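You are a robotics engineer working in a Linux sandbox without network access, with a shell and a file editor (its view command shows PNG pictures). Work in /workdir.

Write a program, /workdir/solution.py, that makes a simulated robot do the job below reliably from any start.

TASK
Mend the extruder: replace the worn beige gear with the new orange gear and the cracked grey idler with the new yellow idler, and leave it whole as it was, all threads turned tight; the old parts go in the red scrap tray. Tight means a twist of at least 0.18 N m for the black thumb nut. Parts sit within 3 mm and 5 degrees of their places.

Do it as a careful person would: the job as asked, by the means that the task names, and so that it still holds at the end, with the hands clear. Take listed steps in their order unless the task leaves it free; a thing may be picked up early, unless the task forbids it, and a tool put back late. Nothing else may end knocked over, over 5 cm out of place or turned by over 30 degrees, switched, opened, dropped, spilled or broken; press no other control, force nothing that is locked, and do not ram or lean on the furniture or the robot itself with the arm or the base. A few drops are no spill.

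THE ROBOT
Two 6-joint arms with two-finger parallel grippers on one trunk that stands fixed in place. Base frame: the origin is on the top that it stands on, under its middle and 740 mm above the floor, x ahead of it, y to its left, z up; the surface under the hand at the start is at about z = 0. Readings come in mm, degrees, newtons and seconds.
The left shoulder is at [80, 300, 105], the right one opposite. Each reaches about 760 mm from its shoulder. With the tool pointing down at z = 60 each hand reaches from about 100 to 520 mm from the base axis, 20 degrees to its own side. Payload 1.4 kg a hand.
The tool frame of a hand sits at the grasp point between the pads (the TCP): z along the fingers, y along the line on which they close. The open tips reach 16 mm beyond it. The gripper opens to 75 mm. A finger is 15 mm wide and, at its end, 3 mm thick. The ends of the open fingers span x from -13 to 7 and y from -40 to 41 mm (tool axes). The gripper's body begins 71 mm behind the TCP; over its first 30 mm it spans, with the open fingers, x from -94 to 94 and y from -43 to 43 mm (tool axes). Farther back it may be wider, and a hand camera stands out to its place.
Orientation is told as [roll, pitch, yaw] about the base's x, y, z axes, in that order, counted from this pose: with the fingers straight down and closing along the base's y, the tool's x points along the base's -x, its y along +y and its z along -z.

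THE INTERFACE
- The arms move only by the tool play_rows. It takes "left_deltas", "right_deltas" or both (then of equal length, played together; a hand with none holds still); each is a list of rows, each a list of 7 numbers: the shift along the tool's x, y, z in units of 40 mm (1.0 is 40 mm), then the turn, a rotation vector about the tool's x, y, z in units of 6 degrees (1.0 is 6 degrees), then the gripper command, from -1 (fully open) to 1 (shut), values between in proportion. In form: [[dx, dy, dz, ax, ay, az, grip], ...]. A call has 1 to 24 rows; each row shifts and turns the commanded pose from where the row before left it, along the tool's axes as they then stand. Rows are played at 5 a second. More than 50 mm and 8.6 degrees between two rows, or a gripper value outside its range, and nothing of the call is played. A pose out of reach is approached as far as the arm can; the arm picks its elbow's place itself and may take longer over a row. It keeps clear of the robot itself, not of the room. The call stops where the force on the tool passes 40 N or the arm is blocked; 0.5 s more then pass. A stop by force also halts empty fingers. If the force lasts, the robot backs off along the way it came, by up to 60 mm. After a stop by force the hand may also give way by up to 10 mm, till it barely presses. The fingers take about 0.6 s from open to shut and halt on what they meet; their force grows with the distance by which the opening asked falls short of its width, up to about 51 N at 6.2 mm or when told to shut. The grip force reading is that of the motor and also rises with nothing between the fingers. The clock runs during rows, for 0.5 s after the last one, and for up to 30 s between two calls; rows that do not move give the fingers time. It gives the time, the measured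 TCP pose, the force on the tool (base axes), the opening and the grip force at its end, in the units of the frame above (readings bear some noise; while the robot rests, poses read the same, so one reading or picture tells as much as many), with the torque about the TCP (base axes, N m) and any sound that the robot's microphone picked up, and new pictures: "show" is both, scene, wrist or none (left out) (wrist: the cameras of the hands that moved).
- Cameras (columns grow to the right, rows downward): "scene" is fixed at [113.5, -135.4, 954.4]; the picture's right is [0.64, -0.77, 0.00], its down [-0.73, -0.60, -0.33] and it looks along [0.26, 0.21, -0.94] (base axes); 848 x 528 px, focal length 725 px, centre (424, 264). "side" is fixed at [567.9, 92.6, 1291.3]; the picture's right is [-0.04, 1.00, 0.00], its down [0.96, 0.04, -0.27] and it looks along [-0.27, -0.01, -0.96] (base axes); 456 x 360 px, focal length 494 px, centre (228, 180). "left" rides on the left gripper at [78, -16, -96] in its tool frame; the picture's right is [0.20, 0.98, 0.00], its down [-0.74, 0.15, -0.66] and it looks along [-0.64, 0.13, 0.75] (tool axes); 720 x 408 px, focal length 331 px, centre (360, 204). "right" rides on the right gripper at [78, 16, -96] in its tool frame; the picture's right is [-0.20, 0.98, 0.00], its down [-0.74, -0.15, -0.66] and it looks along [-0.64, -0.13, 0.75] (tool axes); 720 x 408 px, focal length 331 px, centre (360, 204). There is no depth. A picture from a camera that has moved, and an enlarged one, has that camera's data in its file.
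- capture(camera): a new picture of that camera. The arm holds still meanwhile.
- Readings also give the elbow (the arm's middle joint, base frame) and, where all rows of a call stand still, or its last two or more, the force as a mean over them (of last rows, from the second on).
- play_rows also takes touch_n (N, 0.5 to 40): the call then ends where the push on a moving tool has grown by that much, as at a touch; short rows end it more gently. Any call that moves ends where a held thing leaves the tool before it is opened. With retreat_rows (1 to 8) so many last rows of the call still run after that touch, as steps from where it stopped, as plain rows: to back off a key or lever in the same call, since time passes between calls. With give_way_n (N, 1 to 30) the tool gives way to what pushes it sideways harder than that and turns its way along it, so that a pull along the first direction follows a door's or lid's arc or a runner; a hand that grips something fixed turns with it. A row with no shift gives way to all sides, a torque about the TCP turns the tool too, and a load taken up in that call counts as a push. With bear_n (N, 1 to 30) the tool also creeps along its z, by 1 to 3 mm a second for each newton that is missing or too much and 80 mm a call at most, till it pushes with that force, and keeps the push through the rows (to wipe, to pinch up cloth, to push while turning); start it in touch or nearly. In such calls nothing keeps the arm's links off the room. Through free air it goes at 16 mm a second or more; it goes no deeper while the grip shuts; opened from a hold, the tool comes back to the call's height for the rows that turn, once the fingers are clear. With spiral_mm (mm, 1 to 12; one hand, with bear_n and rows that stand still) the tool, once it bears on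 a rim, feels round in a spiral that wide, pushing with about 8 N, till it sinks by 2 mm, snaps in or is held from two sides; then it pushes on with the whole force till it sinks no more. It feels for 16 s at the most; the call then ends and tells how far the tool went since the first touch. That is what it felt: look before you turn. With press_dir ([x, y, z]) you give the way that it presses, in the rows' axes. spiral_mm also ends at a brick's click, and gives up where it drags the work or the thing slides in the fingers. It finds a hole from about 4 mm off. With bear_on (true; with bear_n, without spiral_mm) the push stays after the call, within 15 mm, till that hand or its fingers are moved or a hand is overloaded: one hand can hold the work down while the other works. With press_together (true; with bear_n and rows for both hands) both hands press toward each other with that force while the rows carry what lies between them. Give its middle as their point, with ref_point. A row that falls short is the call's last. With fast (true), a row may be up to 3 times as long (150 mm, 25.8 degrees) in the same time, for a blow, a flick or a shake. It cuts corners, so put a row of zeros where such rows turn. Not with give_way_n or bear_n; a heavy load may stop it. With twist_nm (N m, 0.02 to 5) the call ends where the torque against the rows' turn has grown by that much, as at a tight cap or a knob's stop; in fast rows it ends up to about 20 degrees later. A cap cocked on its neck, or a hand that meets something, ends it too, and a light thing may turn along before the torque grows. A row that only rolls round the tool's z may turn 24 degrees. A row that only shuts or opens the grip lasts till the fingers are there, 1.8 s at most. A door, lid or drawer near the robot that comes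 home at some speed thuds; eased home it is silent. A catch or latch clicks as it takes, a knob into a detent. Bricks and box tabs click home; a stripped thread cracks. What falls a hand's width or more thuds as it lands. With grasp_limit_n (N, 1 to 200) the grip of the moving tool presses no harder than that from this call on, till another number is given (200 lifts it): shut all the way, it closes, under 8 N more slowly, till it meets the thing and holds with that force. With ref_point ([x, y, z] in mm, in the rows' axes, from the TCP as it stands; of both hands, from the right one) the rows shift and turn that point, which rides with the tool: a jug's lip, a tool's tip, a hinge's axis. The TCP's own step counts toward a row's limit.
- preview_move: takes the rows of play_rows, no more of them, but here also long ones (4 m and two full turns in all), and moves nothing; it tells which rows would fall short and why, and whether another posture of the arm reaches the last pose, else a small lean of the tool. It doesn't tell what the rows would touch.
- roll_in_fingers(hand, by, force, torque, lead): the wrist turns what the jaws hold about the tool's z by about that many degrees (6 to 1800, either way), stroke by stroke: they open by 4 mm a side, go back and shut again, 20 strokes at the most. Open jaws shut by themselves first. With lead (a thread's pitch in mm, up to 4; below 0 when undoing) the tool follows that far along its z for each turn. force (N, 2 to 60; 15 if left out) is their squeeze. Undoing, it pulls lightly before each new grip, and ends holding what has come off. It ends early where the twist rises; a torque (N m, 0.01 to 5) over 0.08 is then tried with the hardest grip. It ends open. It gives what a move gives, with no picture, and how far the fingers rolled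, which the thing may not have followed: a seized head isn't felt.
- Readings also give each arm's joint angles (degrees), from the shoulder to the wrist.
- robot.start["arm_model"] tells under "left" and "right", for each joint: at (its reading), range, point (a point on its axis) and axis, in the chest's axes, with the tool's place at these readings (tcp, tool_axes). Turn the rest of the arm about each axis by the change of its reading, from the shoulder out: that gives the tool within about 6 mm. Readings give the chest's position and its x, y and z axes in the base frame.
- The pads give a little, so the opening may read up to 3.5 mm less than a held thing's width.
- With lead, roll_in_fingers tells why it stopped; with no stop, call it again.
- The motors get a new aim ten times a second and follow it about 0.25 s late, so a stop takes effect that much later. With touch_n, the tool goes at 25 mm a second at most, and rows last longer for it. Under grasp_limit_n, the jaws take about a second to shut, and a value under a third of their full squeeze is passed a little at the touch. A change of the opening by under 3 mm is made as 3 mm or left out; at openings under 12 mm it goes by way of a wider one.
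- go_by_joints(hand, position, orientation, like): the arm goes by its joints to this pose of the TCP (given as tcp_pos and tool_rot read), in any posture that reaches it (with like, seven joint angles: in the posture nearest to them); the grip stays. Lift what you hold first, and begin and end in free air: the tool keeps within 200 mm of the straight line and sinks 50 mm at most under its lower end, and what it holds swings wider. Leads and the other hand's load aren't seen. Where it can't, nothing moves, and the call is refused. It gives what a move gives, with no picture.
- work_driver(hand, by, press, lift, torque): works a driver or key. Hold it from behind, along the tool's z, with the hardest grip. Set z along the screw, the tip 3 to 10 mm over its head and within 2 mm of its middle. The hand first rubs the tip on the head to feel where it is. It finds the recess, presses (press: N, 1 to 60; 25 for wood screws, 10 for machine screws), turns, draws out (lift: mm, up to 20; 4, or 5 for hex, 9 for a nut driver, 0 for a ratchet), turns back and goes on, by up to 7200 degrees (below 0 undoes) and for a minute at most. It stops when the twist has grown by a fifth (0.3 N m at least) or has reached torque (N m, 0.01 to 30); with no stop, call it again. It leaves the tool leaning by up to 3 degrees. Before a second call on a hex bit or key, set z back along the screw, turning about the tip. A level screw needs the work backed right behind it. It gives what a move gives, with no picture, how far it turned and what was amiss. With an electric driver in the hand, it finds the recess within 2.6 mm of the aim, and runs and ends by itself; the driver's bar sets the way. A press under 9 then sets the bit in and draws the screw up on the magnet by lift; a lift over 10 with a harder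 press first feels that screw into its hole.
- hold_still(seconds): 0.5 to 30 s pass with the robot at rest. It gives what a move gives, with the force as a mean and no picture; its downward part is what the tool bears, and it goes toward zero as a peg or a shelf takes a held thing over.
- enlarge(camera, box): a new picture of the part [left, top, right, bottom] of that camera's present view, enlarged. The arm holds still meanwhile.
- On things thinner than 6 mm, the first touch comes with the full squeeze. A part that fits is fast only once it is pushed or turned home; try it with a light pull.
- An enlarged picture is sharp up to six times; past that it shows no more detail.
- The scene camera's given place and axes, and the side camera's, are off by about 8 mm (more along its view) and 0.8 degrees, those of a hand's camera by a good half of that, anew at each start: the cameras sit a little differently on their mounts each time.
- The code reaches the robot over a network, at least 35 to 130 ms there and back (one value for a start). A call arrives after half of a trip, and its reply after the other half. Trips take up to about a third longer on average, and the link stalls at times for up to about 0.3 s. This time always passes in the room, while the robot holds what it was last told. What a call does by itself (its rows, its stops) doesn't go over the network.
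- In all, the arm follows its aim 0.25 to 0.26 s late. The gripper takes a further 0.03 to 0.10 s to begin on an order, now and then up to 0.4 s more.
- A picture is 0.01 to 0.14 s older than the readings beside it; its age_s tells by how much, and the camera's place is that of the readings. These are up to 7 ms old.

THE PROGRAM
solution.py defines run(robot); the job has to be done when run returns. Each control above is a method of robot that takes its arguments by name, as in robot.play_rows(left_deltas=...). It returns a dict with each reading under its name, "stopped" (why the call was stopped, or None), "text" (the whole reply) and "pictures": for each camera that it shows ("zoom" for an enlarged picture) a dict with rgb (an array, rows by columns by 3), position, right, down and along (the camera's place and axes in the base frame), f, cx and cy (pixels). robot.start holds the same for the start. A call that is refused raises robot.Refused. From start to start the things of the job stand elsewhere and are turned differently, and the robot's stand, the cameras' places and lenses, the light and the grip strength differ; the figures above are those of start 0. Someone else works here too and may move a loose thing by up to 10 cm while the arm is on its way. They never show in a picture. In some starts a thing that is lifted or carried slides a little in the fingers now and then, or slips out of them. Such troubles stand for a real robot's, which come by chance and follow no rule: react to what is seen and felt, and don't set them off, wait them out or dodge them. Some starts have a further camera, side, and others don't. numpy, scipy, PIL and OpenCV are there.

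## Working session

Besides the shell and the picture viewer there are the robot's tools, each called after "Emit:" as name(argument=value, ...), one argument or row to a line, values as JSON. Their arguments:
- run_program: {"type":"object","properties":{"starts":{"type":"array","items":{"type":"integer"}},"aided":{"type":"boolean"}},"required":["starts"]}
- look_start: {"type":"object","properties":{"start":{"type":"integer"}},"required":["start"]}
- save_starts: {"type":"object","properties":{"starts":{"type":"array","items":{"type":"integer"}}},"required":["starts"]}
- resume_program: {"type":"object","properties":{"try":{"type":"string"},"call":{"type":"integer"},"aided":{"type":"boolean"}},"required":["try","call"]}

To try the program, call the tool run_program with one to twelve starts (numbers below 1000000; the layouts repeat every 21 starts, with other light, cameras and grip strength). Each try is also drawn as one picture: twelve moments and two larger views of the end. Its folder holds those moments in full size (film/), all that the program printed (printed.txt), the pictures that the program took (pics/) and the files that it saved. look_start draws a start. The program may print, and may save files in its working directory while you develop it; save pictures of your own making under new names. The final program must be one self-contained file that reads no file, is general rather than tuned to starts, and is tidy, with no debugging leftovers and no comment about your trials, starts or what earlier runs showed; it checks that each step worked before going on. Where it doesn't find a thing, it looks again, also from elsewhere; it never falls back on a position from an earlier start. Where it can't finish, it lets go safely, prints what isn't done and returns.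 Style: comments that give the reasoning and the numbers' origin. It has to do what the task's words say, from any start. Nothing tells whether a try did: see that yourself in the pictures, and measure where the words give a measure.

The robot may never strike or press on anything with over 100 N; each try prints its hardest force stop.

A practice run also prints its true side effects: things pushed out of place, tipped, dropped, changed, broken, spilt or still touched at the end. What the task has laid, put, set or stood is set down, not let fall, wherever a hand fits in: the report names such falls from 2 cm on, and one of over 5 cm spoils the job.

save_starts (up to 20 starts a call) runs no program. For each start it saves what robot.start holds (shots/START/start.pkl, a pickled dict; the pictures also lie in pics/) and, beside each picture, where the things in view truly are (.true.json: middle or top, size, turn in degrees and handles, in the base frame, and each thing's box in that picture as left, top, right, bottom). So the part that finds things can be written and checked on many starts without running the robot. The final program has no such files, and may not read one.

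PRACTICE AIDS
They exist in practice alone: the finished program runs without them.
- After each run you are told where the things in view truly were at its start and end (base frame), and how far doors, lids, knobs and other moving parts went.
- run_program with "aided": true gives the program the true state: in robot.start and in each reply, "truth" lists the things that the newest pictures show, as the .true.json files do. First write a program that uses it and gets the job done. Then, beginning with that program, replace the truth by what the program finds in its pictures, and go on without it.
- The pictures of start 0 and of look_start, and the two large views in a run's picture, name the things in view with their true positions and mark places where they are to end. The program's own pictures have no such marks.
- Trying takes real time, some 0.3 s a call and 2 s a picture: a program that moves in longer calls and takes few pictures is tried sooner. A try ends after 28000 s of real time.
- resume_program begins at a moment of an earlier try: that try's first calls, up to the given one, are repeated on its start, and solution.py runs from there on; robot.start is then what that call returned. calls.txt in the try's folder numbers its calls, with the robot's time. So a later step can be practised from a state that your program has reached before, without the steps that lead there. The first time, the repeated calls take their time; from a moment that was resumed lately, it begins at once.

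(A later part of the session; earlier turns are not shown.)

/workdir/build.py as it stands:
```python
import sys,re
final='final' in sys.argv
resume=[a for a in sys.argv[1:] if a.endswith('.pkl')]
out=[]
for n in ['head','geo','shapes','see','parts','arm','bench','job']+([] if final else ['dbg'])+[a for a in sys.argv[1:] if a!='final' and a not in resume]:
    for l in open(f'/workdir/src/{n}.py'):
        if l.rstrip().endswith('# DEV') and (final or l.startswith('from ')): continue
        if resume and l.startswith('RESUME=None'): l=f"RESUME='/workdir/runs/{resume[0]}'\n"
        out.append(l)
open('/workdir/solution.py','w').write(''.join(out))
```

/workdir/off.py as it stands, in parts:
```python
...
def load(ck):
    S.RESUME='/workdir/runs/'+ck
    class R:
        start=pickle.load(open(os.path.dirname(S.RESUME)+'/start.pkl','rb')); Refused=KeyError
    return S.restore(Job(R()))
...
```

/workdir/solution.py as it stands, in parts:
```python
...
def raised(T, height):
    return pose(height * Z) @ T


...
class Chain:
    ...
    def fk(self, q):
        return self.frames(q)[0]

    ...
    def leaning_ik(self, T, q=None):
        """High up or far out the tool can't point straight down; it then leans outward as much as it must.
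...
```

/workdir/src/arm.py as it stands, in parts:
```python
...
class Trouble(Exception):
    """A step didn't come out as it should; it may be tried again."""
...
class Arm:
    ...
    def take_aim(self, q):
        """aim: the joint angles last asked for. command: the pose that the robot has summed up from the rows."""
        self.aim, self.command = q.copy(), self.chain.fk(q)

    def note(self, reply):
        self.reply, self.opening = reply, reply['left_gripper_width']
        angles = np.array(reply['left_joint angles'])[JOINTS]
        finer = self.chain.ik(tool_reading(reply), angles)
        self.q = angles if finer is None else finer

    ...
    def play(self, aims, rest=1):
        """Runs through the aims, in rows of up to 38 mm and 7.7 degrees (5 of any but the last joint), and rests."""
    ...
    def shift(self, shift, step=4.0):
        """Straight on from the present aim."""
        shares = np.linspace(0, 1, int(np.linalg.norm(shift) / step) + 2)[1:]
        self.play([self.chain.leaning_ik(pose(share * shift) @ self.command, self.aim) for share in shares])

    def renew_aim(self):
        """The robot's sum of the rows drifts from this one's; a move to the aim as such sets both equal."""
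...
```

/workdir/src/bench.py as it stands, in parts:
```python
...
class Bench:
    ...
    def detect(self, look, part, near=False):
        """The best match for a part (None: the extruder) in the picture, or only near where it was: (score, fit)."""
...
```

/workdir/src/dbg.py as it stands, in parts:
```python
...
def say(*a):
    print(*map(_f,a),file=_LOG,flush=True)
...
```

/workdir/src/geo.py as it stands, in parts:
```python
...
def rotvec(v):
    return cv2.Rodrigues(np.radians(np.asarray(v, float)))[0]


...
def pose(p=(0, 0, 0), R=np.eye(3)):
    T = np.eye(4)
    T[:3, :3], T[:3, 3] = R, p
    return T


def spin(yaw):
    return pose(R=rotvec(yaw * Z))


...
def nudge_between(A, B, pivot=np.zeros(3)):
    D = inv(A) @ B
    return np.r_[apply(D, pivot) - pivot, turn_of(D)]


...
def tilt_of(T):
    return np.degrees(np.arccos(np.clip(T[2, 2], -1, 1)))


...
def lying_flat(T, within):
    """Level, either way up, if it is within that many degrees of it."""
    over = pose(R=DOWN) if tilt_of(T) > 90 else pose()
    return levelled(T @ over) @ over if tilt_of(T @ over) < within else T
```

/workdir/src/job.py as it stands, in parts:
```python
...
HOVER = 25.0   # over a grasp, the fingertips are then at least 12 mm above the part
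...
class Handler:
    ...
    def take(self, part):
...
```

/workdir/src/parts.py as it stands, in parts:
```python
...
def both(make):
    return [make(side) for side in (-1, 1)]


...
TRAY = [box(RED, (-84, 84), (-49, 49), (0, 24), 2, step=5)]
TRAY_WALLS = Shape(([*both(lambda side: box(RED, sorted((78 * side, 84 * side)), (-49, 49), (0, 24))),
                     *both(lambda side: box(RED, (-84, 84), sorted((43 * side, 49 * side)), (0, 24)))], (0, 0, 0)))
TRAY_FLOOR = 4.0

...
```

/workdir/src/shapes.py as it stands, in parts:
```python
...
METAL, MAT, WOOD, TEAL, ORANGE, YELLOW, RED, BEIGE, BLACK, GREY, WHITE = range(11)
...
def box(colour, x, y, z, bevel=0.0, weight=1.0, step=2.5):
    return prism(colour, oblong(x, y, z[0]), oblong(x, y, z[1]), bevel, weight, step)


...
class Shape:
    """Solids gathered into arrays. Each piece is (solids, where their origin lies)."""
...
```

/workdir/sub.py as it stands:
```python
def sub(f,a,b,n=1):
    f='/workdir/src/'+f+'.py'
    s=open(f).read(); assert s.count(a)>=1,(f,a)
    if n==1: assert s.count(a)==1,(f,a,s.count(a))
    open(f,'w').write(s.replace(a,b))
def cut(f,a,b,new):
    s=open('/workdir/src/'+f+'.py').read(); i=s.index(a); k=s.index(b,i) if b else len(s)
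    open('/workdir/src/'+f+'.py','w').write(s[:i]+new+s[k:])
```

```bash
cd /workdir && cp old/v11/solution_final.py solution.py; sed -n '368,$p' runs/070_start101/log.txt | grep -vE "orange|^  fit|holes|LOOK" | awk '/truth/{if ($0==p) next; p=$0} {print}' | cut -c1-150 | head -120
```

```text
down on thumb nut 0.51 [220.45 138.37  14.55] [115.26  90.73]
  truth black thumb nut [222.0, 144.0, 16.0] -65.00 90
down on, closer 0.85 [220.49 138.39  14.65] 90.60
grasp thumb nut 25.40 [-0.   11.09 11.59] lean 67.50 tool 23.11
  play 3 [-0.3  -0.76  1.21 -1.   -0.53 -0.46] [-1.3, 4.6, -3.4] -0.04 75.00 None 
  resync [-0.31 -0.87  1.1  -0.66 -0.48 -0.48] None 
  play 22 [ 0.09 -0.82  0.83 -0.52  0.92 -0.58] [-5.6, 0.8, -3.2] -0.05 75.00 None 
  play 7 [-0.2  -0.86 -0.4   0.56 -0.72 -0.38] [0.5, 1.3, 2.3] -0.01 75.00 None 
  play 2 [-0.26 -0.92 -0.37  0.45 -0.7  -0.38] [-0.5, 0.5, 2.6] -0.04 41.00 None 
  play 10 [-0.46 -1.04 -0.34  0.54 -0.7  -0.39] [0.0, 1.2, 2.7] -0.02 41.00 None 
  miss [ 0.81  0.52  0.18  0.01  0.28 -0.3 ]
  play 10 [-0.38 -1.1  -0.59  0.74 -0.59 -0.23] [-0.2, 1.2, 3.5] -0.01 41.00 None 
  miss [ 0.4  -0.32 -0.98 -0.04 -0.04 -0.17]
  truth black thumb nut [213.0, 140.0, 16.0] -65.00 90
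  play 20 [-0.65 -1.41 -1.64  3.58 -1.71 -0.28] [3.5, 1.9, 9.9] -0.13 40.80 None 
  truth black thumb nut [210.0, 139.0, 16.0] -64.00 90
  play 3 [-0.95 -1.77 -1.87  4.66 -2.22 -0.29] [4.0, 2.8, 11.4] -0.16 40.80 None 
  grasp miss 7.87 [ 9.61  1.51 -6.28  0.02  2.49 -1.13]
  truth black thumb nut [118.0, 109.0, 16.0] -127.00 90
  play 2 [-0.09 -0.49 -0.64  1.5  -1.03 -0.15] [0.1, 0.9, 3.3] -0.04 0.00 None 
  width 0.00
TROUBLE the fingers did not close on the thumb nut 
CHECKPOINT call 245 t 450.80 stack ['old gear', 'old idler', 'cover'] held None real 400.56
  truth black thumb nut [119.0, 108.0, 16.0] -128.00 90
  play 2 [-0.11 -0.48 -0.66  1.66 -1.02 -0.22] [1.6, 0.0, 3.6] 0.03 16.00 None 
  play 10 [ 0.56  0.68  0.9  -0.52  0.87  0.54] [-1.5, -1.1, -3.0] 0.06 16.00 None 
  resync [ 0.37  0.73  0.66 -0.38  0.79  0.3 ] None 
  play 2 [ 0.58  0.87  0.51 -0.23  1.1   0.6 ] [1.4, -1.7, -2.2] 0.04 16.00 None 
  resync [ 0.57  0.74  0.53 -0.27  1.1   0.63] None 
  play 11 [-0.32 -0.23  0.66  0.72 -0.7   0.65] [-1.6, 3.0, -2.7] 0.07 16.00 None 
  play 1 [-0.33 -0.25  0.68  0.72 -0.7   0.63] [-2.8, 3.7, -3.8] 0.05 16.00 None 
  play 2 [-0.4  -0.25  0.71  0.8  -0.72  0.66] [-0.4, -0.5, 0.0] 0.02 75.00 None 
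  play 10 [-0.44 -0.56 -0.75  0.54 -0.64 -0.58] [0.4, 0.4, 3.0] -0.07 75.00 None 
down on thumb nut 0.20 [345.87  37.08  19.38] [-38.12  88.77]
  play 3 [-0.18 -0.45  0.85 -0.64 -0.57 -0.23] [-2.6, 4.0, -2.7] -0.05 75.00 None 
  resync [-0.23 -0.5   0.9  -0.44 -0.61 -0.28] None 
  play 13 [ 0.28  1.04 -0.94 -0.31 -0.09 -1.13] [2.8, -2.9, 2.4] -0.04 75.00 None 
  play 1 [ 0.16  0.58 -0.68 -0.31 -0.08 -0.65] [2.8, -3.0, 1.8] -0.09 75.00 None 
  play 10 [-0.35 -0.58 -0.85  0.71 -0.46 -0.41] [0.9, 2.3, 2.3] -0.04 75.00 None 
down on thumb nut 0.00 [222.04 137.02  14.9 ] [105.62  93.65]
  play 3 [-0.31 -0.6   0.99 -0.71 -0.49 -0.26] [-2.5, 3.7, -3.5] -0.05 75.00 None 
  resync [-0.31 -0.55  0.95 -0.52 -0.5  -0.26] None 
  play 24 [-0.1  -0.33  0.63 -0.57 -0.68  1.34] [-2.2, 3.4, -5.6] 0.04 75.00 None 
  play 2 [-0.08 -0.22  0.47 -0.39 -0.62  0.73] [-2.3, 3.7, -3.9] 0.02 2.80 None 
  play 11 [-0.1  -0.46  0.89 -0.37 -0.53 -0.07] [0.8, 3.3, -4.6] -0.07 2.80 None 
  play 9 [ 0.72  0.26  0.57 -0.41 -0.29  0.35] [0.7, -3.1, 2.4] -0.03 2.80 None 
  play 9 [ 0.55  0.47  0.32 -0.25  0.21  0.66] [1.8, -1.9, 1.5] 0.05 2.80 None 
  play 9 [0.1  0.06 0.15 0.08 0.78 0.48] [-0.3, -1.6, -0.5] 0.11 2.80 None 
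  play 9 [ 0.   -0.4   0.48  0.27  0.54  0.16] [0.9, -1.2, -0.5] 0.08 2.80 None 
  play 9 [-0.36 -1.02  0.64  0.43  0.11 -0.12] [1.2, -1.2, 0.0] 0.03 2.80 None 
sight thumb nut 0.46 [129.74 101.99  24.66] [-83.33  92.9 ]
  play 43 [-68.7  -19.23   6.38   0.77  -0.98  -3.43] [1.3, 1.4, 3.8] -0.06 2.80 None 
  play 43 [ 0.24 -0.12  0.77  0.17 -0.51  0.74] [-2.0, 4.6, -2.5] 0.05 2.80 None 
  play 1 [ 0.24 -0.12  0.77  0.17 -0.51  0.74] [-2.1, 3.4, -3.3] 0.03 2.80 None 
  play 2 [ 0.33 -0.12  0.82  0.21 -0.55  0.83] [-0.3, 0.1, -0.1] 0.05 75.00 None 
  play 10 [-0.24 -0.47 -0.44  0.19 -0.77 -0.11] [2.2, 0.7, 2.5] -0.04 75.00 None 
down on thumb nut 0.50 [127.41 104.3   24.11] [-81.47  86.17]
down on, closer 0.56 [125.78 102.49  18.84] 88.59
  preview [113.84 103.95  30.31] [ 79.79 -32.62 137.22  59.65 111.47  90.37] left hand would fall short: row 20 (row 20: the arm would meet the robot'
  preview [115.54 104.2   30.19] [ 70.83 -32.67 137.19  58.   101.24  81.68] left hand would fall short: row 20 (row 20: the arm would meet the robot'
grasp thumb nut 25.40 [  0. -12.   7.] lean 90.00 tool 2.17
  play 3 [-0.29 -0.41  0.79 -0.97 -0.72 -0.15] [0.7, 4.4, -3.5] -0.03 75.00 None 
  resync [-0.13 -0.34  0.71 -0.55 -0.57 -0.08] None 
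  play 30 [  2.19 -16.42   4.08   1.43   1.15  -7.72] [-0.4, -2.1, 1.0] -0.03 75.00 None 
  play 30 [ 0.44 -0.36  0.71  0.75  0.66 -0.2 ] [-2.0, 2.8, -3.2] -0.07 75.00 None 
  play 6 [ 0.17 -0.54 -0.68  0.59  0.06 -0.29] [-1.6, -1.0, 2.4] 0.00 75.00 None 
  play 2 [ 0.23 -0.33 -0.72  0.61  0.12 -0.24] [-1.4, -0.3, 2.3] -0.04 41.00 None 
  play 10 [-0.36 -0.42 -0.69  0.52 -0.35 -0.43] [0.7, 0.6, 3.0] -0.08 41.00 None 
  miss [-1.07  0.59  0.12 -0.26 -0.24  0.12]
TROUBLE the thumb nut is not where it was 
CHECKPOINT call 303 t 545.10 stack ['old gear', 'old idler', 'cover'] held None real 473.71
  play 8 [-0.5   0.54  0.64 -0.83 -0.33 -0.59] [1.0, 3.3, -2.9] -0.05 41.00 None 
  resync [-0.3   0.52  0.66 -0.6  -0.36 -0.4 ] None 
  play 10 [-0.36 -0.6   1.01 -0.45 -0.62  0.81] [-1.4, 3.8, -2.7] 0.04 41.00 None 
  play 1 [-0.35 -0.59  1.   -0.45 -0.6   0.22] [-1.8, 3.5, -3.8] 0.06 41.00 None 
  play 2 [-0.43 -0.59  1.01 -0.47 -0.7   0.25] [0.4, -0.2, 0.5] -0.02 75.00 None 
  play 10 [-0.38 -0.62 -0.81  0.71 -0.77 -0.42] [0.9, 0.0, 2.8] -0.01 75.00 None 
down on thumb nut 0.50 [129.89  99.43  18.64] [-84.11  70.57]
down on, closer 0.64 [130.04  99.76  21.02] 70.91
grasp thumb nut 25.40 [ 0.   -6.   17.39] lean 30.00 tool 40.99
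  play 3 [-0.32 -0.68  0.99 -0.51 -0.77 -0.46] [-1.1, 4.8, -3.6] -0.04 75.00 None 
  resync [-0.34 -0.54  0.76 -0.34 -0.79 -0.48] None 
  play 24 [-0.14 -0.56  0.11 -0.62 -1.26 -0.82] [0.3, 3.2, -1.4] 0.00 75.00 None 
  play 6 [ 0.28 -0.99 -0.39  0.6  -0.9  -0.12] [-0.8, 0.1, 2.7] 0.03 75.00 None 
  play 2 [ 0.31 -1.02 -0.27  0.31 -0.9  -0.09] [-2.3, 0.4, 2.3] 0.07 41.00 None 
  play 10 [-0.46 -0.56 -0.68  0.6  -0.95 -0.6 ] [1.9, 0.2, 2.2] -0.02 41.00 None 
  miss [ 0.81  0.62  0.22 -0.13  0.31  0.16]
TROUBLE the thumb nut is not where it was 
CHECKPOINT call 323 t 571.10 stack ['old gear', 'old idler', 'cover'] held None real 490.33
  play 8 [-0.3   0.38  1.12 -0.93 -0.95 -0.74] [1.9, 0.0, -2.7] -0.01 41.00 None 
  resync [-0.21  0.38  1.08 -0.37 -0.87 -0.62] None 
  play 23 [ 0.19 -0.55  1.12  0.33  0.44  0.49] [-3.9, 1.9, -2.4] 0.08 41.00 None 
  play 1 [ 0.19 -0.55  1.12  0.33  0.44  0.49] [-3.2, 3.1, -2.4] 0.02 41.00 None 
  play 2 [ 0.28 -0.66  1.21  0.3   0.53  0.48] [-0.7, 0.3, -0.2] 0.01 75.00 None 
  play 10 [-0.6  -0.75 -0.54  0.5  -0.56 -0.61] [1.9, 1.3, 2.5] -0.06 75.00 None 
down on thumb nut 0.53 [127.26 100.53  31.75] [82.52 87.5 ]
down on, closer 0.62 [111.88 100.68  31.3 ] 96.79
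grasp thumb nut 25.40 [-0.   11.59 10.11] lean 75.00 tool 24.01
  play 3 [-0.43 -0.84  1.21 -0.85 -0.52 -0.54] [-1.2, 4.7, -3.5] -0.06 75.00 None 
  resync [-0.41 -0.67  1.07 -0.66 -0.52 -0.52] None 
  play 8 [ 0.4  -0.65  0.35 -0.82  0.91  0.75] [-3.3, 0.1, -0.6] 0.03 75.00 None 
  play 6 [ 0.   -0.73 -0.46  0.44  0.14  0.14] [-1.0, -0.6, 3.0] 0.01 75.00 None 
  play 2 [ 0.14 -0.24 -0.48  0.3   0.22  0.19] [-1.0, 0.4, 1.2] 0.01 41.00 None 
  play 10 [-0.37 -0.86 -0.5   0.43 -0.34 -0.31] [1.2, 1.6, 3.3] -0.04 41.00 None 
  miss [-0.08  0.34  0.3  -0.21 -0.32 -0.05]
grasp thumb nut 25.40 [-0.   10.39 13.  ] lean 60.00 tool 24.89
  play 8 [-0.26  0.6   0.84 -0.77 -0.27 -0.05] [0.8, -0.1, -2.9] -0.01 41.00 None 
  resync [-0.23  0.64  0.79 -0.63 -0.26 -0.06] None 
  play 2 [-0.27 -0.81  0.94 -0.84 -0.79 -0.36] [-1.7, 3.5, -2.8] -0.04 41.00 None 
  play 7 [-0.23 -0.46 -0.62  0.69 -0.61 -0.31] [0.6, 0.4, 2.2] -0.03 41.00 None 
  play 2 [-0.21 -0.45 -0.63  0.56 -0.58 -0.33] [0.6, 1.6, 2.9] -0.03 41.00 None 
  play 10 [-0.15 -0.45 -0.89  0.77 -0.49 -0.34] [1.6, 1.1, 2.6] -0.04 41.00 None 
  miss [ 0.76 -0.88 -0.01 -0.31  0.18  0.11]
  play 11 [-0.47 -0.64 -0.63  0.64 -0.25 -0.4 ] [0.5, 1.0, 2.0] 0.01 41.00 None 
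  miss [-1.04  1.02  0.11 -0.09 -0.14 -0.18]
  play 10 [-0.27 -1.07 -0.34  0.53 -0.18 -0.47] [0.1, 1.0, 2.1] -0.04 41.00 None 
  miss [ 0.78  1.14  0.3  -0.01 -0.27  0.27]
  play 10 [-0.45 -0.68 -0.45  0.72 -0.31 -0.4 ] [1.9, 0.0, 1.4] -0.03 41.00 None 
  miss [-0.08  0.52  0.36 -0.13  0.31 -0.29]
grasp thumb nut 25.40 [  0.   -11.09  11.59] lean 67.50 tool 26.89
```

View /workdir/runs/070_start101/film.png

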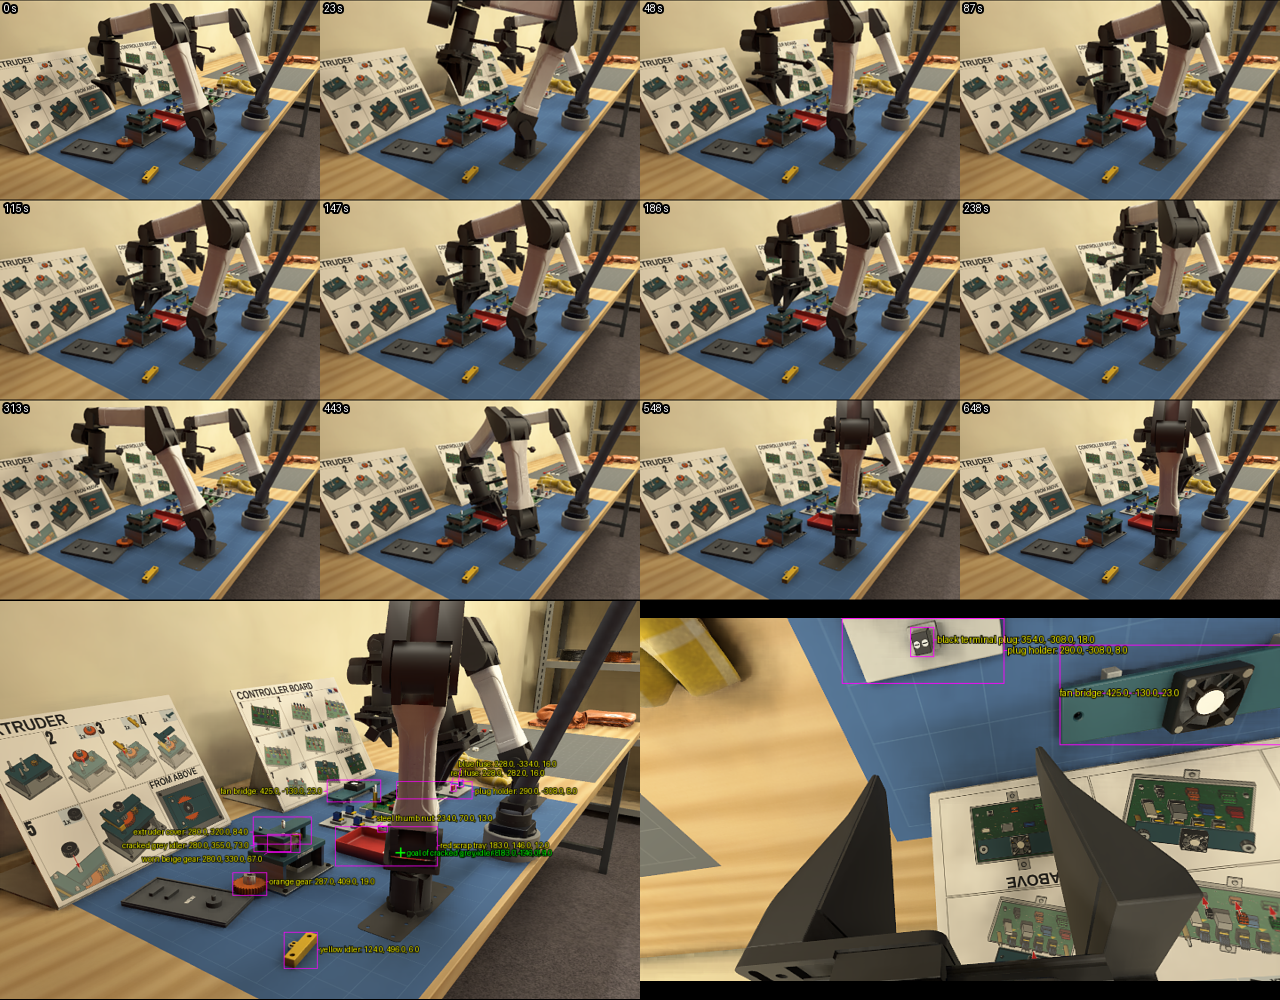

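```bash
cd /workdir && grep -n "grasp miss" -B8 -A8 src/job.py | cut -c1-150; python3 - <<'EOF'
import glob,re,numpy as np
rows=[]
for f in sorted(glob.glob('/workdir/runs/0[4-7]*/log.txt')):
    L=open(f).read().split('\n')
    for i,l in enumerate(L):
        if 'grasp miss' in l:
            v=[float(x) for x in re.findall(r'-?\d+\.\d*',l)]
            nxt=[x for x in L[i+1:i+14] if 'truth' not in x][:4]
            ok=not any('TROUBLE' in x for x in nxt)
            pl=[x for x in L[max(i-8,0):i] if x.startswith('  play')][-1]
            F=[float(x) for x in re.findall(r'\] \[(.*?)\]',pl)[0].split(',')]
            rows.append((f.split('/')[-2],ok,v[0],np.hypot(v[1],v[2]),v[1],v[2],v[3],F[2]))
good=np.array([r[2:] for r in rows if r[1]])
print(len(good)); print(np.percentile(good,[0,1,10,50,90,99,100],axis=0).round(1))
for r in rows:
    if not r[1] or r[3]>3.5 or r[6]<-3.5 or r[7]>7: print(r[0],r[1],np.round(r[2:],1))
EOF
```

```text
297-        T, G, width = self.hover_over_seated(part) if seated else self.hover_over_loose(part)
298-        arm.settle(T @ pose((0, 0, -HOVER)), onward=HOVER * T[:3, 2])
299-        short = -nudge_between(T, arm.tool)[2]
300-        if short > 9:
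301-            arm.play([arm.q])
302-            raise Trouble(f'the fingers do not get down to the {part.name}')
303-        if short > 1.5:
304-            arm.shift(min(short, 5) * T[:3, 2])
305:        say('  grasp miss', short, nudge_between(T, arm.tool))  # DEV
306-        arm.set_opening(0)
307-        say('  width', arm.opening)  # DEV
308-        # The pads give by up to 3.5 mm; a fallen part may be caught a little askew.
309-        if not width - 5 < arm.opening < width + (7 if part.tumbled else 3):
310-            raise Trouble(f'the fingers did not close on the {part.name}')
311-        self.failed.clear()
312-        self.lift(part, G)
313-
607
[[-1.8  0.1 -3.2 -8.3 -6.   0.3]
 [-0.5  0.2 -2.  -2.5 -2.1  1.3]
 [ 0.1  0.3 -1.1 -1.2 -1.3  2. ]
 [ 1.   0.9 -0.2 -0.4 -0.6  2.8]
 [ 2.4  1.8  0.8  0.6  0.3  4.3]
 [ 4.2  3.4  2.6  1.5  0.9  7.5]
 [ 7.3 21.  19.9  2.6  2.  10.1]]
040_start8 True [ 7.3  4.2  2.6 -3.3 -6.   9.9]
041_start46 True [ 1.1  8.3 -0.4 -8.3 -1.1  1.9]
041_start50 False [ 0.6  1.8 -0.9 -1.5 -0.6  4.1]
045_start103 True [ 2.8  5.3  0.7 -5.2 -2.6  5.8]
045_start104 True [ 2.   0.9  0.8  0.4 -1.8  8.4]
045_start104 False [ 0.7  0.7 -0.6  0.4 -0.7  2.3]
045_start104 True [ 3.   1.   0.2 -1.  -2.8 10.1]
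045_start106 True [ 1.4  4.1  3.8 -1.7 -1.4  3.1]
047_start102 True [ 2.6  1.8 -0.8 -1.6 -2.5  8.5]
048_start102 True [ 2.5  1.2  0.4 -1.2 -2.4  9. ]
050_start104 True [ 6.  21.  19.9 -6.8 -2.1  8.5]
050_start104 False [ 2.8  0.4  0.   0.4 -0.5  2.5]
051_start104 True [ 0.6  3.5  2.4 -2.6 -0.6  2.8]
058_start72 False [ 0.9  2.4 -1.6 -1.7 -0.9  5.2]
058_start84 False [ 1.2  0.7 -0.  -0.7 -1.2  2.5]
058_start84 False [ 8.2  8.   7.6  2.6 -6.6 13.9]
058_start84 False [ 3.9 11.9 11.3  3.8 -0.8  8.3]
058_start84 False [ 2.7  6.9  5.8  3.8 -2.5  7.2]
060_start84 True [ 1.8  1.3  1.2 -0.2 -1.6  7.5]
060_start84 True [ 2.9  1.5 -1.2 -0.9 -2.6  7.2]
070_start101 False [ 7.9  9.7  9.6  1.5 -6.3 11.4]
070_start101 False [ 1.5  2.3  2.3 -0.4 -1.5  3.2]
```

```bash
cd /workdir && grep -n "def find_near" -A24 src/job.py | cut -c1-140; python3 - <<'EOF'
import sys; sys.path.insert(0,'/workdir')
from sub import sub
sub('job',"""        if short > 9:
            arm.play([arm.q])
            raise Trouble(f'the fingers do not get down to the {part.name}')
        if short > 1.5:
            arm.shift(min(short, 5) * T[:3, 2])
        say('  grasp miss', short, nudge_between(T, arm.tool))  # DEV
""","""        if 1.5 < short < 6:
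            arm.shift(min(short, 5) * T[:3, 2])
        say('  grasp miss', short, nudge_between(T, arm.tool))  # DEV
        # In the free the tool ends within 4 mm. Fingers that shut while they bear on a light thing flick it away.
        if np.linalg.norm(nudge_between(T, arm.tool)[:3]) > 8:
            arm.shift(-HOVER * T[:3, 2])
            raise Trouble(f'the fingers do not get down to the {part.name}')
""")
sub('parts',"""TRAY_WALLS = Shape(([*both(lambda side: box(RED, sorted((78 * side, 84 * side)), (-49, 49), (0, 24))),
                     *both(lambda side: box(RED, (-84, 84), sorted((43 * side, 49 * side)), (0, 24)))], (0, 0, 0)))
""","""# Its walls are 4 mm thick. For keeping clear they count as 3 mm more each way, as a touch would shift the tray.
TRAY_WALLS = Shape(([*both(lambda side: box(RED, sorted((77 * side, 87 * side)), (-52, 52), (0, 27))),
                     *both(lambda side: box(RED, (-87, 87), sorted((42 * side, 52 * side)), (0, 27)))], (0, 0, 0)))
""")
EOF
```

```text
164:    def find_near(self, part):
165-        """Looks where a loose thing is thought to be, if need be again and from the other side."""
166-        bench = self.bench
167-        for turn in (0, 180):
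168-            look = self.look_down_on(apply(part.pose, part.shape.middle), turn)
169-            score, fit = bench.detect(look, part, near=True) if look else (0, None)
170-            say('down on', part.name, score, fit and fit.pose[:3, 3], fit and np.r_[yaw_of(fit.pose), tilt_of(fit.pose)])  # DEV
171-            if score > 0.4:
172-                if part.tumbled:
173-                    if part.pin_holes and fit.pose[:3, 2] @ part.pose[:3, 2] < 0:
174-                        fit.pose = fit.pose @ part.turned_over   # as it was, unless its holes show otherwise
175-                    look = bench.look(apply(fit.pose, part.shape.points))
176-                    fit = bench.fit_loose(look, part, fit.pose, [3, 3, 4, 5, 5, 3])
177-                    say('down on, closer', fit.quality, fit.pose[:3, 3], tilt_of(fit.pose))  # DEV
178-                part.pose = lying_flat(fit.pose, 7)
179-                return True
180-        part.not_at.append(part.pose[:3, 3])
181-        part.pose = None
182-        return False
183-
184-    def find(self, part):
185-        """A loose thing may have been moved since it was seen; if it isn't near, the bench is searched."""
186-        for searches_left in range(len(SURVEYS), -1, -1):
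187-            if part.pose is not None and self.find_near(part):
188-                return
```

```bash
cd /workdir && python3 - <<'EOF'
import sys; sys.path.insert(0,'/workdir')
from sub import sub
sub('job',"""                    say('down on, closer', fit.quality, fit.pose[:3, 3], tilt_of(fit.pose))  # DEV
""","""                    say('down on, closer', fit.quality, fit.pose[:3, 3], tilt_of(fit.pose))  # DEV
                    bench.see_tray_beside(look, fit.pose)
""")
sub('bench',"""    def is_bare(self, look, points):
""",'''    def see_tray_beside(self, look, T):
        """The room between the tray's walls and a part near them is only known if one picture shows both."""
        tray = self.tray
        if tray.pose is not None and np.linalg.norm((tray.pose - T)[:2, 3]) < 130:
            score, fit = self.detect(look, tray, near=True)
            say('tray beside', score, tray.pose[:3, 3], fit and fit.pose[:3, 3], fit and tilt_of(fit.pose))  # DEV
            if score > 0.4:
                tray.pose = lying_flat(fit.pose, 7)

    def is_bare(self, look, points):
''')
EOF
cat > src/exp.py <<'EOF'
_restore=restore
def restore(job):
    job=_restore(job); count=[0]
    nut=job.bench.nut; nut.pose=pose((222,140,16))@spin(115)@pose(R=rotvec(90*X)); nut.not_at=[]
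    _step=job.step
    def step():
        count[0]+=1
        if count[0]>6 or not nut.tumbled and not job.bench.held: raise SystemExit
        if not job.bench.held: job.take(job.bench.nut)
        else: _step()
    job.step=step
    return job
EOF
cat > lg4.sh <<'EOF'
grep -E "CHECKPOINT|TROUBLE|^grasp|^aside|down on|in hand|sight|tray beside|grasp miss|width|truth $2" runs/$1/log.txt | awk '/truth/{if ($0==p) next; p=$0; held=$0; next} {if (held) print held; held=""; print}' | cut -c1-140 | head -${3:-70}
EOF
python3 build.py 045_start101/ck160.pkl exp
```

```text
(no output)
```

Emit:
resume_program(
  try="045_start101",
  call=160,
  aided=true,
)

```text
start 101: the program ran to its end; ended at 381 s after 76 calls; force stops 0; side effects: none; picture: runs/072_start101/film.png
truly, at the start (base frame, mm): orange gear middle [287.0, 409.0, 19.0], turned 106.0 degrees; yellow idler middle [124.0, 496.0, 6.0], turned 10.0 degrees; extruder cover middle [280.0, 320.0, 84.0], turned -90.0 degrees; black thumb nut middle [280.0, 330.0, 94.0], turned -90.0 degrees; worn beige gear middle [280.0, 330.0, 67.0], turned -90.0 degrees; cracked grey idler middle [280.0, 355.0, 73.0], turned -90.0 degrees; red scrap tray top [295.0, 172.0, 4.0], turned -90.0 degrees; black terminal plug middle [354.0, -308.0, 18.0], turned -90.0 degrees; motor pinion middle [280.0, 295.0, 60.0], turned to 0.0 degrees (shut 0.0, open 360.0); green terminal plug middle [312.0, -282.0, 18.0], turned -90.0 degrees; orange terminal plug middle [312.0, -334.0, 18.0], turned -90.0 degrees; plug holder middle [290.0, -308.0, 8.0], turned -90.0 degrees; grey relay middle [268.0, -282.0, 23.0], turned -90.0 degrees; memory stick middle [268.0, -334.0, 28.0], turned -90.0 degrees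; red scrap tray middle [295.0, 172.0, 12.0], turned -90.0 degrees; fan bridge middle [425.0, -130.0, 23.0], turned -90.0 degrees
truly, at the end (base frame, mm): orange gear middle [287.0, 409.0, 19.0], turned 106.0 degrees; yellow idler middle [124.0, 496.0, 6.0], turned 10.0 degrees; extruder cover middle [280.0, 320.0, 84.0], turned -90.0 degrees; black thumb nut middle [222.0, 144.0, 16.0], turned -65.0 degrees; worn beige gear middle [280.0, 330.0, 67.0], turned -90.0 degrees; cracked grey idler middle [280.0, 355.0, 73.0], turned -90.0 degrees; red scrap tray top [294.0, 172.0, 4.0], turned -90.0 degrees; black terminal plug middle [354.0, -308.0, 18.0], turned -90.0 degrees; steel thumb nut middle [235.0, 74.0, 13.0], turned -90.0 degrees; plug holder middle [290.0, -308.0, 8.0], turned -90.0 degrees; grey relay middle [268.0, -282.0, 23.0], turned -90.0 degrees; stepper driver middle [290.0, 74.0, 18.0], turned -90.0 degrees; red scrap tray middle [294.0, 172.0, 12.0], turned -90.0 degrees; memory stick middle [268.0, -334.0, 28.0], turned -90.0 degrees; steel thumb nut middle [235.0, 22.0, 13.0], turned -90.0 degrees; motor pinion middle [280.0, 295.0, 60.0], turned to 0.0 degrees (shut 0.0, open 360.0)
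truly, parts that move: motor pinion turns from 0 (shut) to 360 (open) degrees: 0 at the start, 0 to 0 on the way, 0 at the end
Trouble: there is no room to grasp the thumb nut
Trouble: there is no room to grasp the thumb nut
Trouble: there is no room to grasp the thumb nut
Trouble: there is no room to grasp the thumb nut
Trouble: there is no room to grasp the thumb nut
Trouble: there is no room to grasp the thumb nut
```

```bash
cd /workdir && cp old/v11/solution_final.py solution.py; sh lg4.sh 072_start101 black
```

```text
  truth black thumb nut [222.0, 144.0, 16.0] -65.00 90
down on thumb nut 0.45 [220.86 139.33  16.74] [114.2   92.92]
down on, closer 0.73 [220.53 139.46  17.36] 90.89
tray beside 0.88 [300.29 172.39   3.26] [297.3  169.71   2.91] 0.74
TROUBLE there is no room to grasp the thumb nut 
CHECKPOINT call 173 t 309.20 stack ['old gear', 'old idler', 'cover'] held None real 12.69
down on thumb nut 0.54 [221.51 137.58  11.67] [116.42  92.31]
down on, closer 0.81 [221.16 137.95  13.08] 91.80
tray beside 0.82 [297.3  169.71   2.91] [297.4  169.52   3.35] 2.15
TROUBLE there is no room to grasp the thumb nut 
CHECKPOINT call 186 t 323.20 stack ['old gear', 'old idler', 'cover'] held None real 23.84
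down on thumb nut 0.55 [221.69 137.16  10.36] [114.91  92.23]
down on, closer 0.82 [221.09 137.68  14.  ] 91.33
tray beside 0.79 [297.4  169.52   3.35] [297.3  169.33   3.42] 2.15
TROUBLE there is no room to grasp the thumb nut 
CHECKPOINT call 198 t 337.10 stack ['old gear', 'old idler', 'cover'] held None real 35.42
down on thumb nut 0.55 [221.67 137.6   10.84] [116.46  91.97]
down on, closer 0.82 [220.89 138.29  13.79] 91.84
tray beside 0.80 [297.3  169.33   3.42] [297.37 169.73   3.21] 2.10
TROUBLE there is no room to grasp the thumb nut 
CHECKPOINT call 210 t 350.90 stack ['old gear', 'old idler', 'cover'] held None real 45.63
down on thumb nut 0.56 [221.47 137.99  12.34] [115.06  91.31]
down on, closer 0.78 [220.86 138.49  14.94] 91.30
tray beside 0.81 [297.37 169.73   3.21] [297.49 169.69   3.38] 2.09
TROUBLE there is no room to grasp the thumb nut 
CHECKPOINT call 222 t 365.30 stack ['old gear', 'old idler', 'cover'] held None real 56.04
down on thumb nut 0.52 [221.23 137.86  12.87] [114.9   90.83]
down on, closer 0.82 [220.92 138.01  14.59] 91.18
tray beside 0.79 [297.49 169.69   3.38] [297.2  169.64   3.51] 2.11
TROUBLE there is no room to grasp the thumb nut 
CHECKPOINT call 234 t 379.00 stack ['old gear', 'old idler', 'cover'] held None real 66.10
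```

```bash
cd /workdir && ck=$(grep -m1 CHECKPOINT runs/071_start116/log.txt | awk '{print $3}'); echo $ck; cat > src/exp.py <<'EOF'
_restore=restore
FORCE=False
def restore(job):
    job=_restore(job); count=[0]; a=job.arm; b=job.bench
    a.note(job.robot.hold_still(seconds=0.5)); a.take_aim(a.q); a.renew_aim()
    nut=b.nut; b.stack.remove(nut); nut.tumbled=True; nut.pose=pose((105,185,0))
    _step=job.step; grasps=nut.grasps
    def step():
        count[0]+=1
        if count[0]>10 or not nut.tumbled and not b.held: raise SystemExit
        nut.grasps=grasps[1:] if FORCE and not nut.laid and not b.held else grasps
        if not b.held: job.take(nut)
        else: _step()
    job.step=step
    return job
EOF
python3 build.py 071_start116/ck$ck.pkl exp
```

```text
35
```

Emit:
resume_program(
  try="065_start116",
  call=169,
  aided=true,
)

```text
start 116: the program ran to its end; ended at 436 s after 117 calls; force stops 0; side effects: ext nut is still touched; picture: runs/073_start116/film.png
truly, at the start (base frame, mm): orange gear middle [184.0, 184.0, 12.0], turned 14.0 degrees; yellow idler middle [365.0, 323.0, 11.0], turned 44.0 degrees; extruder cover middle [280.0, 120.0, 84.0], turned -90.0 degrees; black thumb nut middle [280.0, 130.0, 94.0], turned -90.0 degrees; worn beige gear middle [280.0, 130.0, 67.0], turned -90.0 degrees; cracked grey idler middle [280.0, 155.0, 73.0], turned -90.0 degrees; red scrap tray top [295.0, -28.0, 4.0], turned -90.0 degrees; fan bridge middle [425.0, -330.0, 23.0], turned -90.0 degrees; bridge rest middle [425.0, -330.0, 6.0], turned -90.0 degrees; stepper driver middle [340.0, -178.0, 18.0], turned -90.0 degrees; controller leaflet middle [579.0, -330.0, 133.0], turned -90.0 degrees; spares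 board middle [256.0, 317.0, 11.0], turned -87.0 degrees; stepper driver middle [290.0, -178.0, 18.0], turned -90.0 degrees; stepper driver middle [340.0, -126.0, 18.0], turned -90.0 degrees; driver holder middle [290.0, -152.0, 6.0], turned -90.0 degrees; extruder leaflet middle [603.0, 218.0, 133.0], turned -87.0 degrees
truly, at the end (base frame, mm): orange gear middle [184.0, 184.0, 12.0], turned 14.0 degrees; yellow idler middle [365.0, 323.0, 11.0], turned 44.0 degrees; extruder cover middle [280.0, 120.0, 84.0], turned -90.0 degrees; black thumb nut middle [100.0, 191.0, 34.0], turned 138.0 degrees; worn beige gear middle [280.0, 130.0, 67.0], turned -89.0 degrees; cracked grey idler middle [280.0, 155.0, 73.0], turned -90.0 degrees; red scrap tray top [295.0, -28.0, 4.0], turned -90.0 degrees; fan bridge middle [425.0, -330.0, 23.0], turned -90.0 degrees; bridge rest middle [425.0, -330.0, 6.0], turned -90.0 degrees; stepper driver middle [340.0, -178.0, 18.0], turned -90.0 degrees; controller leaflet middle [579.0, -330.0, 133.0], turned -90.0 degrees; stepper driver middle [290.0, -178.0, 18.0], turned -90.0 degrees; spares board middle [256.0, 317.0, 11.0], turned -87.0 degrees; motor pinion middle [280.0, 95.0, 60.0], turned to -0.0 degrees (shut 0.0, open 360.0); stepper driver middle [340.0, -126.0, 18.0], turned -90.0 degrees; driver holder middle [290.0, -152.0, 6.0], turned -90.0 degrees
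truly, parts that move: motor pinion turns from 0 (shut) to 360 (open) degrees: 0 at the start, 0 to 0 on the way, -0 at the end
Trouble: the arm was stopped (out of reach)
Trouble: the arm was stopped (out of reach)
Trouble: the arm was stopped (out of reach)
Trouble: the arm was stopped (out of reach)
Trouble: the arm was stopped (out of reach)
Trouble: the arm was stopped (out of reach)
Trouble: the arm was stopped (out of reach)
Trouble: the arm was stopped (out of reach)
Trouble: the arm was stopped (out of reach)
Trouble: the arm was stopped (out of reach)
Trouble: the arm was stopped (out of reach)
Trouble: the arm was stopped (out of reach)
Trouble: the arm was stopped (out of reach)
Trouble: the arm was stopped (out of reach)
Trouble: the arm was stopped (out of reach)
Not done: the old idler is not in the scrap tray; the old gear is not in the scrap tray; the new gear is not fitted; the new idler is not fitted; the cover is not fitted; the thumb nut is not fitted; the thumb nut is not tight
```

```bash
cd /workdir && sh lg4.sh 073_start116 black; sed -i 's/^FORCE=False/FORCE=True/' src/exp.py solution.py
```

```text
  truth black thumb nut [101.0, 188.0, 12.0] 137.00 90
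down on thumb nut 0.21 [107.7  187.13 -14.41] [ 0.26 12.01]
down on thumb nut 0.19 [107.84 187.35 -15.66] [1.11 2.02]
sight thumb nut 0.28 [275.9 200.4  97.7] [ 0.79 63.27]
sight thumb nut 0.74 [ 86.19 184.32  12.11] [136.41  92.1 ]
down on thumb nut 0.79 [ 85.75 181.96  11.8 ] [136.97  90.49]
down on, closer 0.93 [ 86.67 181.93  14.67] 91.04
grasp thumb nut 13 [0.  7.3 6.5] lean 90.00 tool 30.13
  grasp miss 1.67 [ 1.79  1.12 -1.58 -0.14 -0.18 -0.43]
  truth black thumb nut [102.0, 189.0, 12.0] 137.00 90
  width 12.60
  truth black thumb nut [101.0, 190.0, 33.0] 137.00 90
TROUBLE the arm was stopped (out of reach) 
CHECKPOINT call 138 t 425.40 stack ['old gear', 'old idler', 'cover'] held thumb nut real 290.49
  truth black thumb nut [100.0, 191.0, 34.0] 138.00 90
TROUBLE the arm was stopped (out of reach) 
CHECKPOINT call 139 t 426.20 stack ['old gear', 'old idler', 'cover'] held thumb nut real 291.66
TROUBLE the arm was stopped (out of reach) 
CHECKPOINT call 140 t 426.90 stack ['old gear', 'old idler', 'cover'] held thumb nut real 292.98
TROUBLE the arm was stopped (out of reach) 
CHECKPOINT call 141 t 427.70 stack ['old gear', 'old idler', 'cover'] held thumb nut real 294.48
TROUBLE the arm was stopped (out of reach) 
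CHECKPOINT call 142 t 428.50 stack ['old gear', 'old idler', 'cover'] held thumb nut real 296.01
TROUBLE the arm was stopped (out of reach) 
CHECKPOINT call 143 t 429.30 stack ['old gear', 'old idler', 'cover'] held thumb nut real 297.30
TROUBLE the arm was stopped (out of reach) 
CHECKPOINT call 144 t 430.10 stack ['old gear', 'old idler', 'cover'] held thumb nut real 298.57
TROUBLE the arm was stopped (out of reach) 
CHECKPOINT call 145 t 430.90 stack ['old gear', 'old idler', 'cover'] held thumb nut real 299.79
TROUBLE the arm was stopped (out of reach) 
CHECKPOINT call 146 t 431.70 stack ['old gear', 'old idler', 'cover'] held thumb nut real 301.11
TROUBLE the arm was stopped (out of reach) 
CHECKPOINT call 147 t 432.50 stack ['old gear', 'old idler', 'cover'] held thumb nut real 302.43
TROUBLE the arm was stopped (out of reach) 
CHECKPOINT call 148 t 433.30 stack ['old gear', 'old idler', 'cover'] held thumb nut real 303.70
TROUBLE the arm was stopped (out of reach) 
CHECKPOINT call 149 t 434.10 stack ['old gear', 'old idler', 'cover'] held thumb nut real 304.91
TROUBLE the arm was stopped (out of reach) 
TROUBLE the arm was stopped (out of reach) 
TROUBLE the arm was stopped (out of reach) 
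```

Emit:
resume_program(
  try="065_start116",
  call=169,
  aided=true,
)

```text
start 116: the program ran to its end; ended at 538 s after 168 calls; force stops 0; side effects: none; picture: runs/074_start116/film.png
truly, at the start (base frame, mm): orange gear middle [184.0, 184.0, 12.0], turned 14.0 degrees; yellow idler middle [365.0, 323.0, 11.0], turned 44.0 degrees; extruder cover middle [280.0, 120.0, 84.0], turned -90.0 degrees; black thumb nut middle [280.0, 130.0, 94.0], turned -90.0 degrees; worn beige gear middle [280.0, 130.0, 67.0], turned -90.0 degrees; cracked grey idler middle [280.0, 155.0, 73.0], turned -90.0 degrees; red scrap tray top [295.0, -28.0, 4.0], turned -90.0 degrees; fan bridge middle [425.0, -330.0, 23.0], turned -90.0 degrees; bridge rest middle [425.0, -330.0, 6.0], turned -90.0 degrees; stepper driver middle [340.0, -178.0, 18.0], turned -90.0 degrees; controller leaflet middle [579.0, -330.0, 133.0], turned -90.0 degrees; spares board middle [256.0, 317.0, 11.0], turned -87.0 degrees; stepper driver middle [290.0, -178.0, 18.0], turned -90.0 degrees; stepper driver middle [340.0, -126.0, 18.0], turned -90.0 degrees; driver holder middle [290.0, -152.0, 6.0], turned -90.0 degrees; extruder leaflet middle [603.0, 218.0, 133.0], turned -87.0 degrees
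truly, at the end (base frame, mm): orange gear middle [184.0, 184.0, 12.0], turned 14.0 degrees; yellow idler middle [365.0, 323.0, 11.0], turned 44.0 degrees; extruder cover middle [280.0, 120.0, 84.0], turned -90.0 degrees; black thumb nut middle [389.0, 190.0, 7.0], turned 39.0 degrees; worn beige gear middle [280.0, 130.0, 67.0], turned -89.0 degrees; cracked grey idler middle [280.0, 155.0, 73.0], turned -90.0 degrees; red scrap tray top [295.0, -28.0, 4.0], turned -90.0 degrees; fan bridge middle [425.0, -330.0, 23.0], turned -90.0 degrees; bridge rest middle [425.0, -330.0, 6.0], turned -90.0 degrees; motor pinion middle [280.0, 95.0, 60.0], turned to -0.0 degrees (shut 0.0, open 360.0); stepper driver middle [340.0, -178.0, 18.0], turned -90.0 degrees; controller leaflet middle [579.0, -330.0, 133.0], turned -90.0 degrees; spares board middle [256.0, 317.0, 11.0], turned -87.0 degrees; stepper driver middle [290.0, -178.0, 18.0], turned -90.0 degrees; stepper driver middle [340.0, -126.0, 18.0], turned -90.0 degrees; driver holder middle [290.0, -152.0, 6.0], turned -90.0 degrees
truly, parts that move: motor pinion turns from 0 (shut) to 360 (open) degrees: -0 at the start, -0 to -0 on the way, -0 at the end
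```

```bash
cd /workdir && cp old/v11/solution_final.py solution.py; sh lg4.sh 074_start116 black
```

```text
  truth black thumb nut [101.0, 188.0, 12.0] 137.00 90
down on thumb nut 0.23 [ 98.58 185.81  -6.91] [-0.07 13.91]
down on thumb nut 0.20 [103.03 186.74  -3.82] [0.73 7.54]
sight thumb nut 0.52 [ 87.73 187.55  15.72] [128.89  93.44]
down on thumb nut 0.83 [ 87.52 183.73  11.72] [130.68  89.9 ]
down on, closer 0.87 [ 86.81 183.35  13.68] 90.87
grasp thumb nut 13 [-0.   7.3  6.5] lean 90.00 tool 23.56
  grasp miss 1.06 [ 0.6   0.48 -1.06 -0.09  0.13 -0.05]
  truth black thumb nut [102.0, 189.0, 12.0] 137.00 90
  width 12.60
  truth black thumb nut [114.0, 146.0, 140.0] 128.00 96
  in hand thumb nut 0.90 [-0.25 -6.47  7.95] [   0.     -0.08 -179.77]
CHECKPOINT call 99 t 396.10 stack ['old gear', 'old idler', 'cover'] held thumb nut real 69.60
aside thumb nut 47.00 [170.   61.5  12.7] 4.98 tilt 90.02 tool 5.00 17598
  truth black thumb nut [175.0, 57.0, 12.0] 0.00 90
CHECKPOINT call 114 t 421.80 stack ['old gear', 'old idler', 'cover'] held None real 107.62
down on thumb nut 0.89 [163.78  62.62  15.  ] [ 0.43 88.56]
down on, closer 0.96 [164.65  62.73  17.  ] 88.10
grasp thumb nut 25.40 [ 0.   11.59 10.11] lean 75.00 tool 19.70
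  grasp miss 3.82 [-0.11 -4.04 -3.62  0.18 -0.4  -0.53]
  truth black thumb nut [172.0, 58.0, 12.0] 0.00 90
  width 24.60
  truth black thumb nut [173.0, 58.0, 138.0] 9.00 87
  in hand thumb nut 0.88 [ 6.65  0.12 15.94] [ 0.02 75.11 -0.02]
CHECKPOINT call 143 t 456.00 stack ['old gear', 'old idler', 'cover'] held thumb nut real 132.48
aside thumb nut 20.43 [436.02 337.7    6.15] 120.00 tilt 45.00 tool 30.11 9130
  truth black thumb nut [448.0, 337.0, 11.0] 164.00 47
CHECKPOINT call 162 t 481.90 stack ['old gear', 'old idler', 'cover'] held None real 157.68
down on thumb nut 0.89 [429.61 335.92  -4.46] [177.33   2.59]
down on, closer 0.95 [429.77 335.92  -3.52] 2.88
grasp thumb nut 25.40 [ 0.  0. 19.] lean 0.00 tool 0.00
  grasp miss 0.89 [-0.25  0.68 -0.89  0.1   0.28  0.  ]
  truth black thumb nut [439.0, 334.0, 7.0] -174.00 1
  width 23.20
  truth black thumb nut [438.0, 334.0, 145.0] -174.00 3
  in hand thumb nut 0.95 [ 0.3   0.32 18.87] [-1.27 -0.25  0.  ]
CHECKPOINT call 190 t 514.90 stack ['old gear', 'old idler', 'cover'] held thumb nut real 177.68
aside thumb nut 2.71 [380. 190.   0.] 59.98 tilt 0.00 tool 1.30 16159
  truth black thumb nut [390.0, 190.0, 7.0] 38.00 1
CHECKPOINT call 203 t 538.00 stack ['old gear', 'old idler', 'cover'] held None real 196.55
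```

```bash
cd /workdir && grep -A12 "width 12" runs/073_start116/log.txt | grep -v truth | cut -c1-520; grep -B3 "^grasp" runs/073_start116/log.txt | grep preview | cut -c1-300; cat > t41.py <<'EOF'
from off import *
for ck in (138,139,145):
    d=pickle.load(open(f'/workdir/runs/073_start116/ck{ck}.pkl','rb')); print(d['arm']['q'].round(1), d['reply']['left_tcp_pos'])
j=load('073_start116/ck138.pkl'); a=j.arm
for h in range(0,130,15):
    q=a.chain.leaning_ik(raised(a.command,h),a.aim); print(h,q.round(0),a.chain.fk(q)[:3,3].round(0))
EOF
python3 build.py; python3 t41.py; cp old/v11/solution_final.py solution.py
```

```text
  width 12.60
  play 8 [-0.48  0.91  0.56 -1.05 -0.23 -0.44] [0.6, 1.0, -3.6] -0.02 12.60 None 
  play 9 [ -1.5   10.57  24.6  -15.84   5.43   0.16] [1.3, -0.1, -3.5] -0.03 12.60 None left hand out of reach, approached as far as the arm can: row 1 (row 1: the arm would meet the robot's body; short by 6.0 mm and 0.0 degrees)
TROUBLE the arm was stopped (out of reach) 
CHECKPOINT call 138 t 425.40 stack ['old gear', 'old idler', 'cover'] held thumb nut real 290.49
  play 10 [ -1.15   9.98  23.45 -16.06   5.04   0.57] [2.0, 0.8, -3.2] -0.05 12.60 None left hand out of reach, approached as far as the arm can: row 1 (row 1: the arm would meet the robot's body; short by 14.0 mm and 0.0 degrees)
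TROUBLE the arm was stopped (out of reach) 
  preview [ 90.55 181.76  25.53] [ 93.23  -2.2  124.07  81.34  92.34 -39.49] left hand would fall short: row 14, 15, 16, 17, 18, 19, 20, 21 (row 14: the arm would meet the robot's body; short by 25.0 mm and 0.0 degrees; no clear posture reaches the last pose from here; it does
[ 57.8   7.  129.8  70.   81.6  15.4] [92.9, 180.1, 37.4]
[ 57.7   6.8 129.9  70.3  81.5  15.4] [92.3, 181.1, 38.3]
[ 57.7   6.8 129.9  70.3  81.5  15.4] [92.3, 181.1, 38.3]
0 [ 58.   7. 130.  70.  82.  15.] [ 93. 180.  37.]
15 [ 58.   5. 128.  74.  82.  15.] [ 93. 180.  52.]
30 [ 58.   4. 126.  77.  82.  15.] [ 93. 180.  67.]
45 [ 58.   2. 124.  81.  82.  15.] [ 93. 180.  82.]
60 [ 58.   1. 121.  85.  82.  15.] [ 93. 180.  97.]
75 [ 58.  -1. 117.  86.  80.  15.] [ 96. 167. 112.]
90 [ 58.  -2. 113.  87.  79.  15.] [102. 148. 127.]
105 [ 59.  -3. 108.  86.  77.  15.] [107. 129. 142.]
120 [ 59.  -3. 104.  87.  76.  15.] [110. 116. 157.]
```

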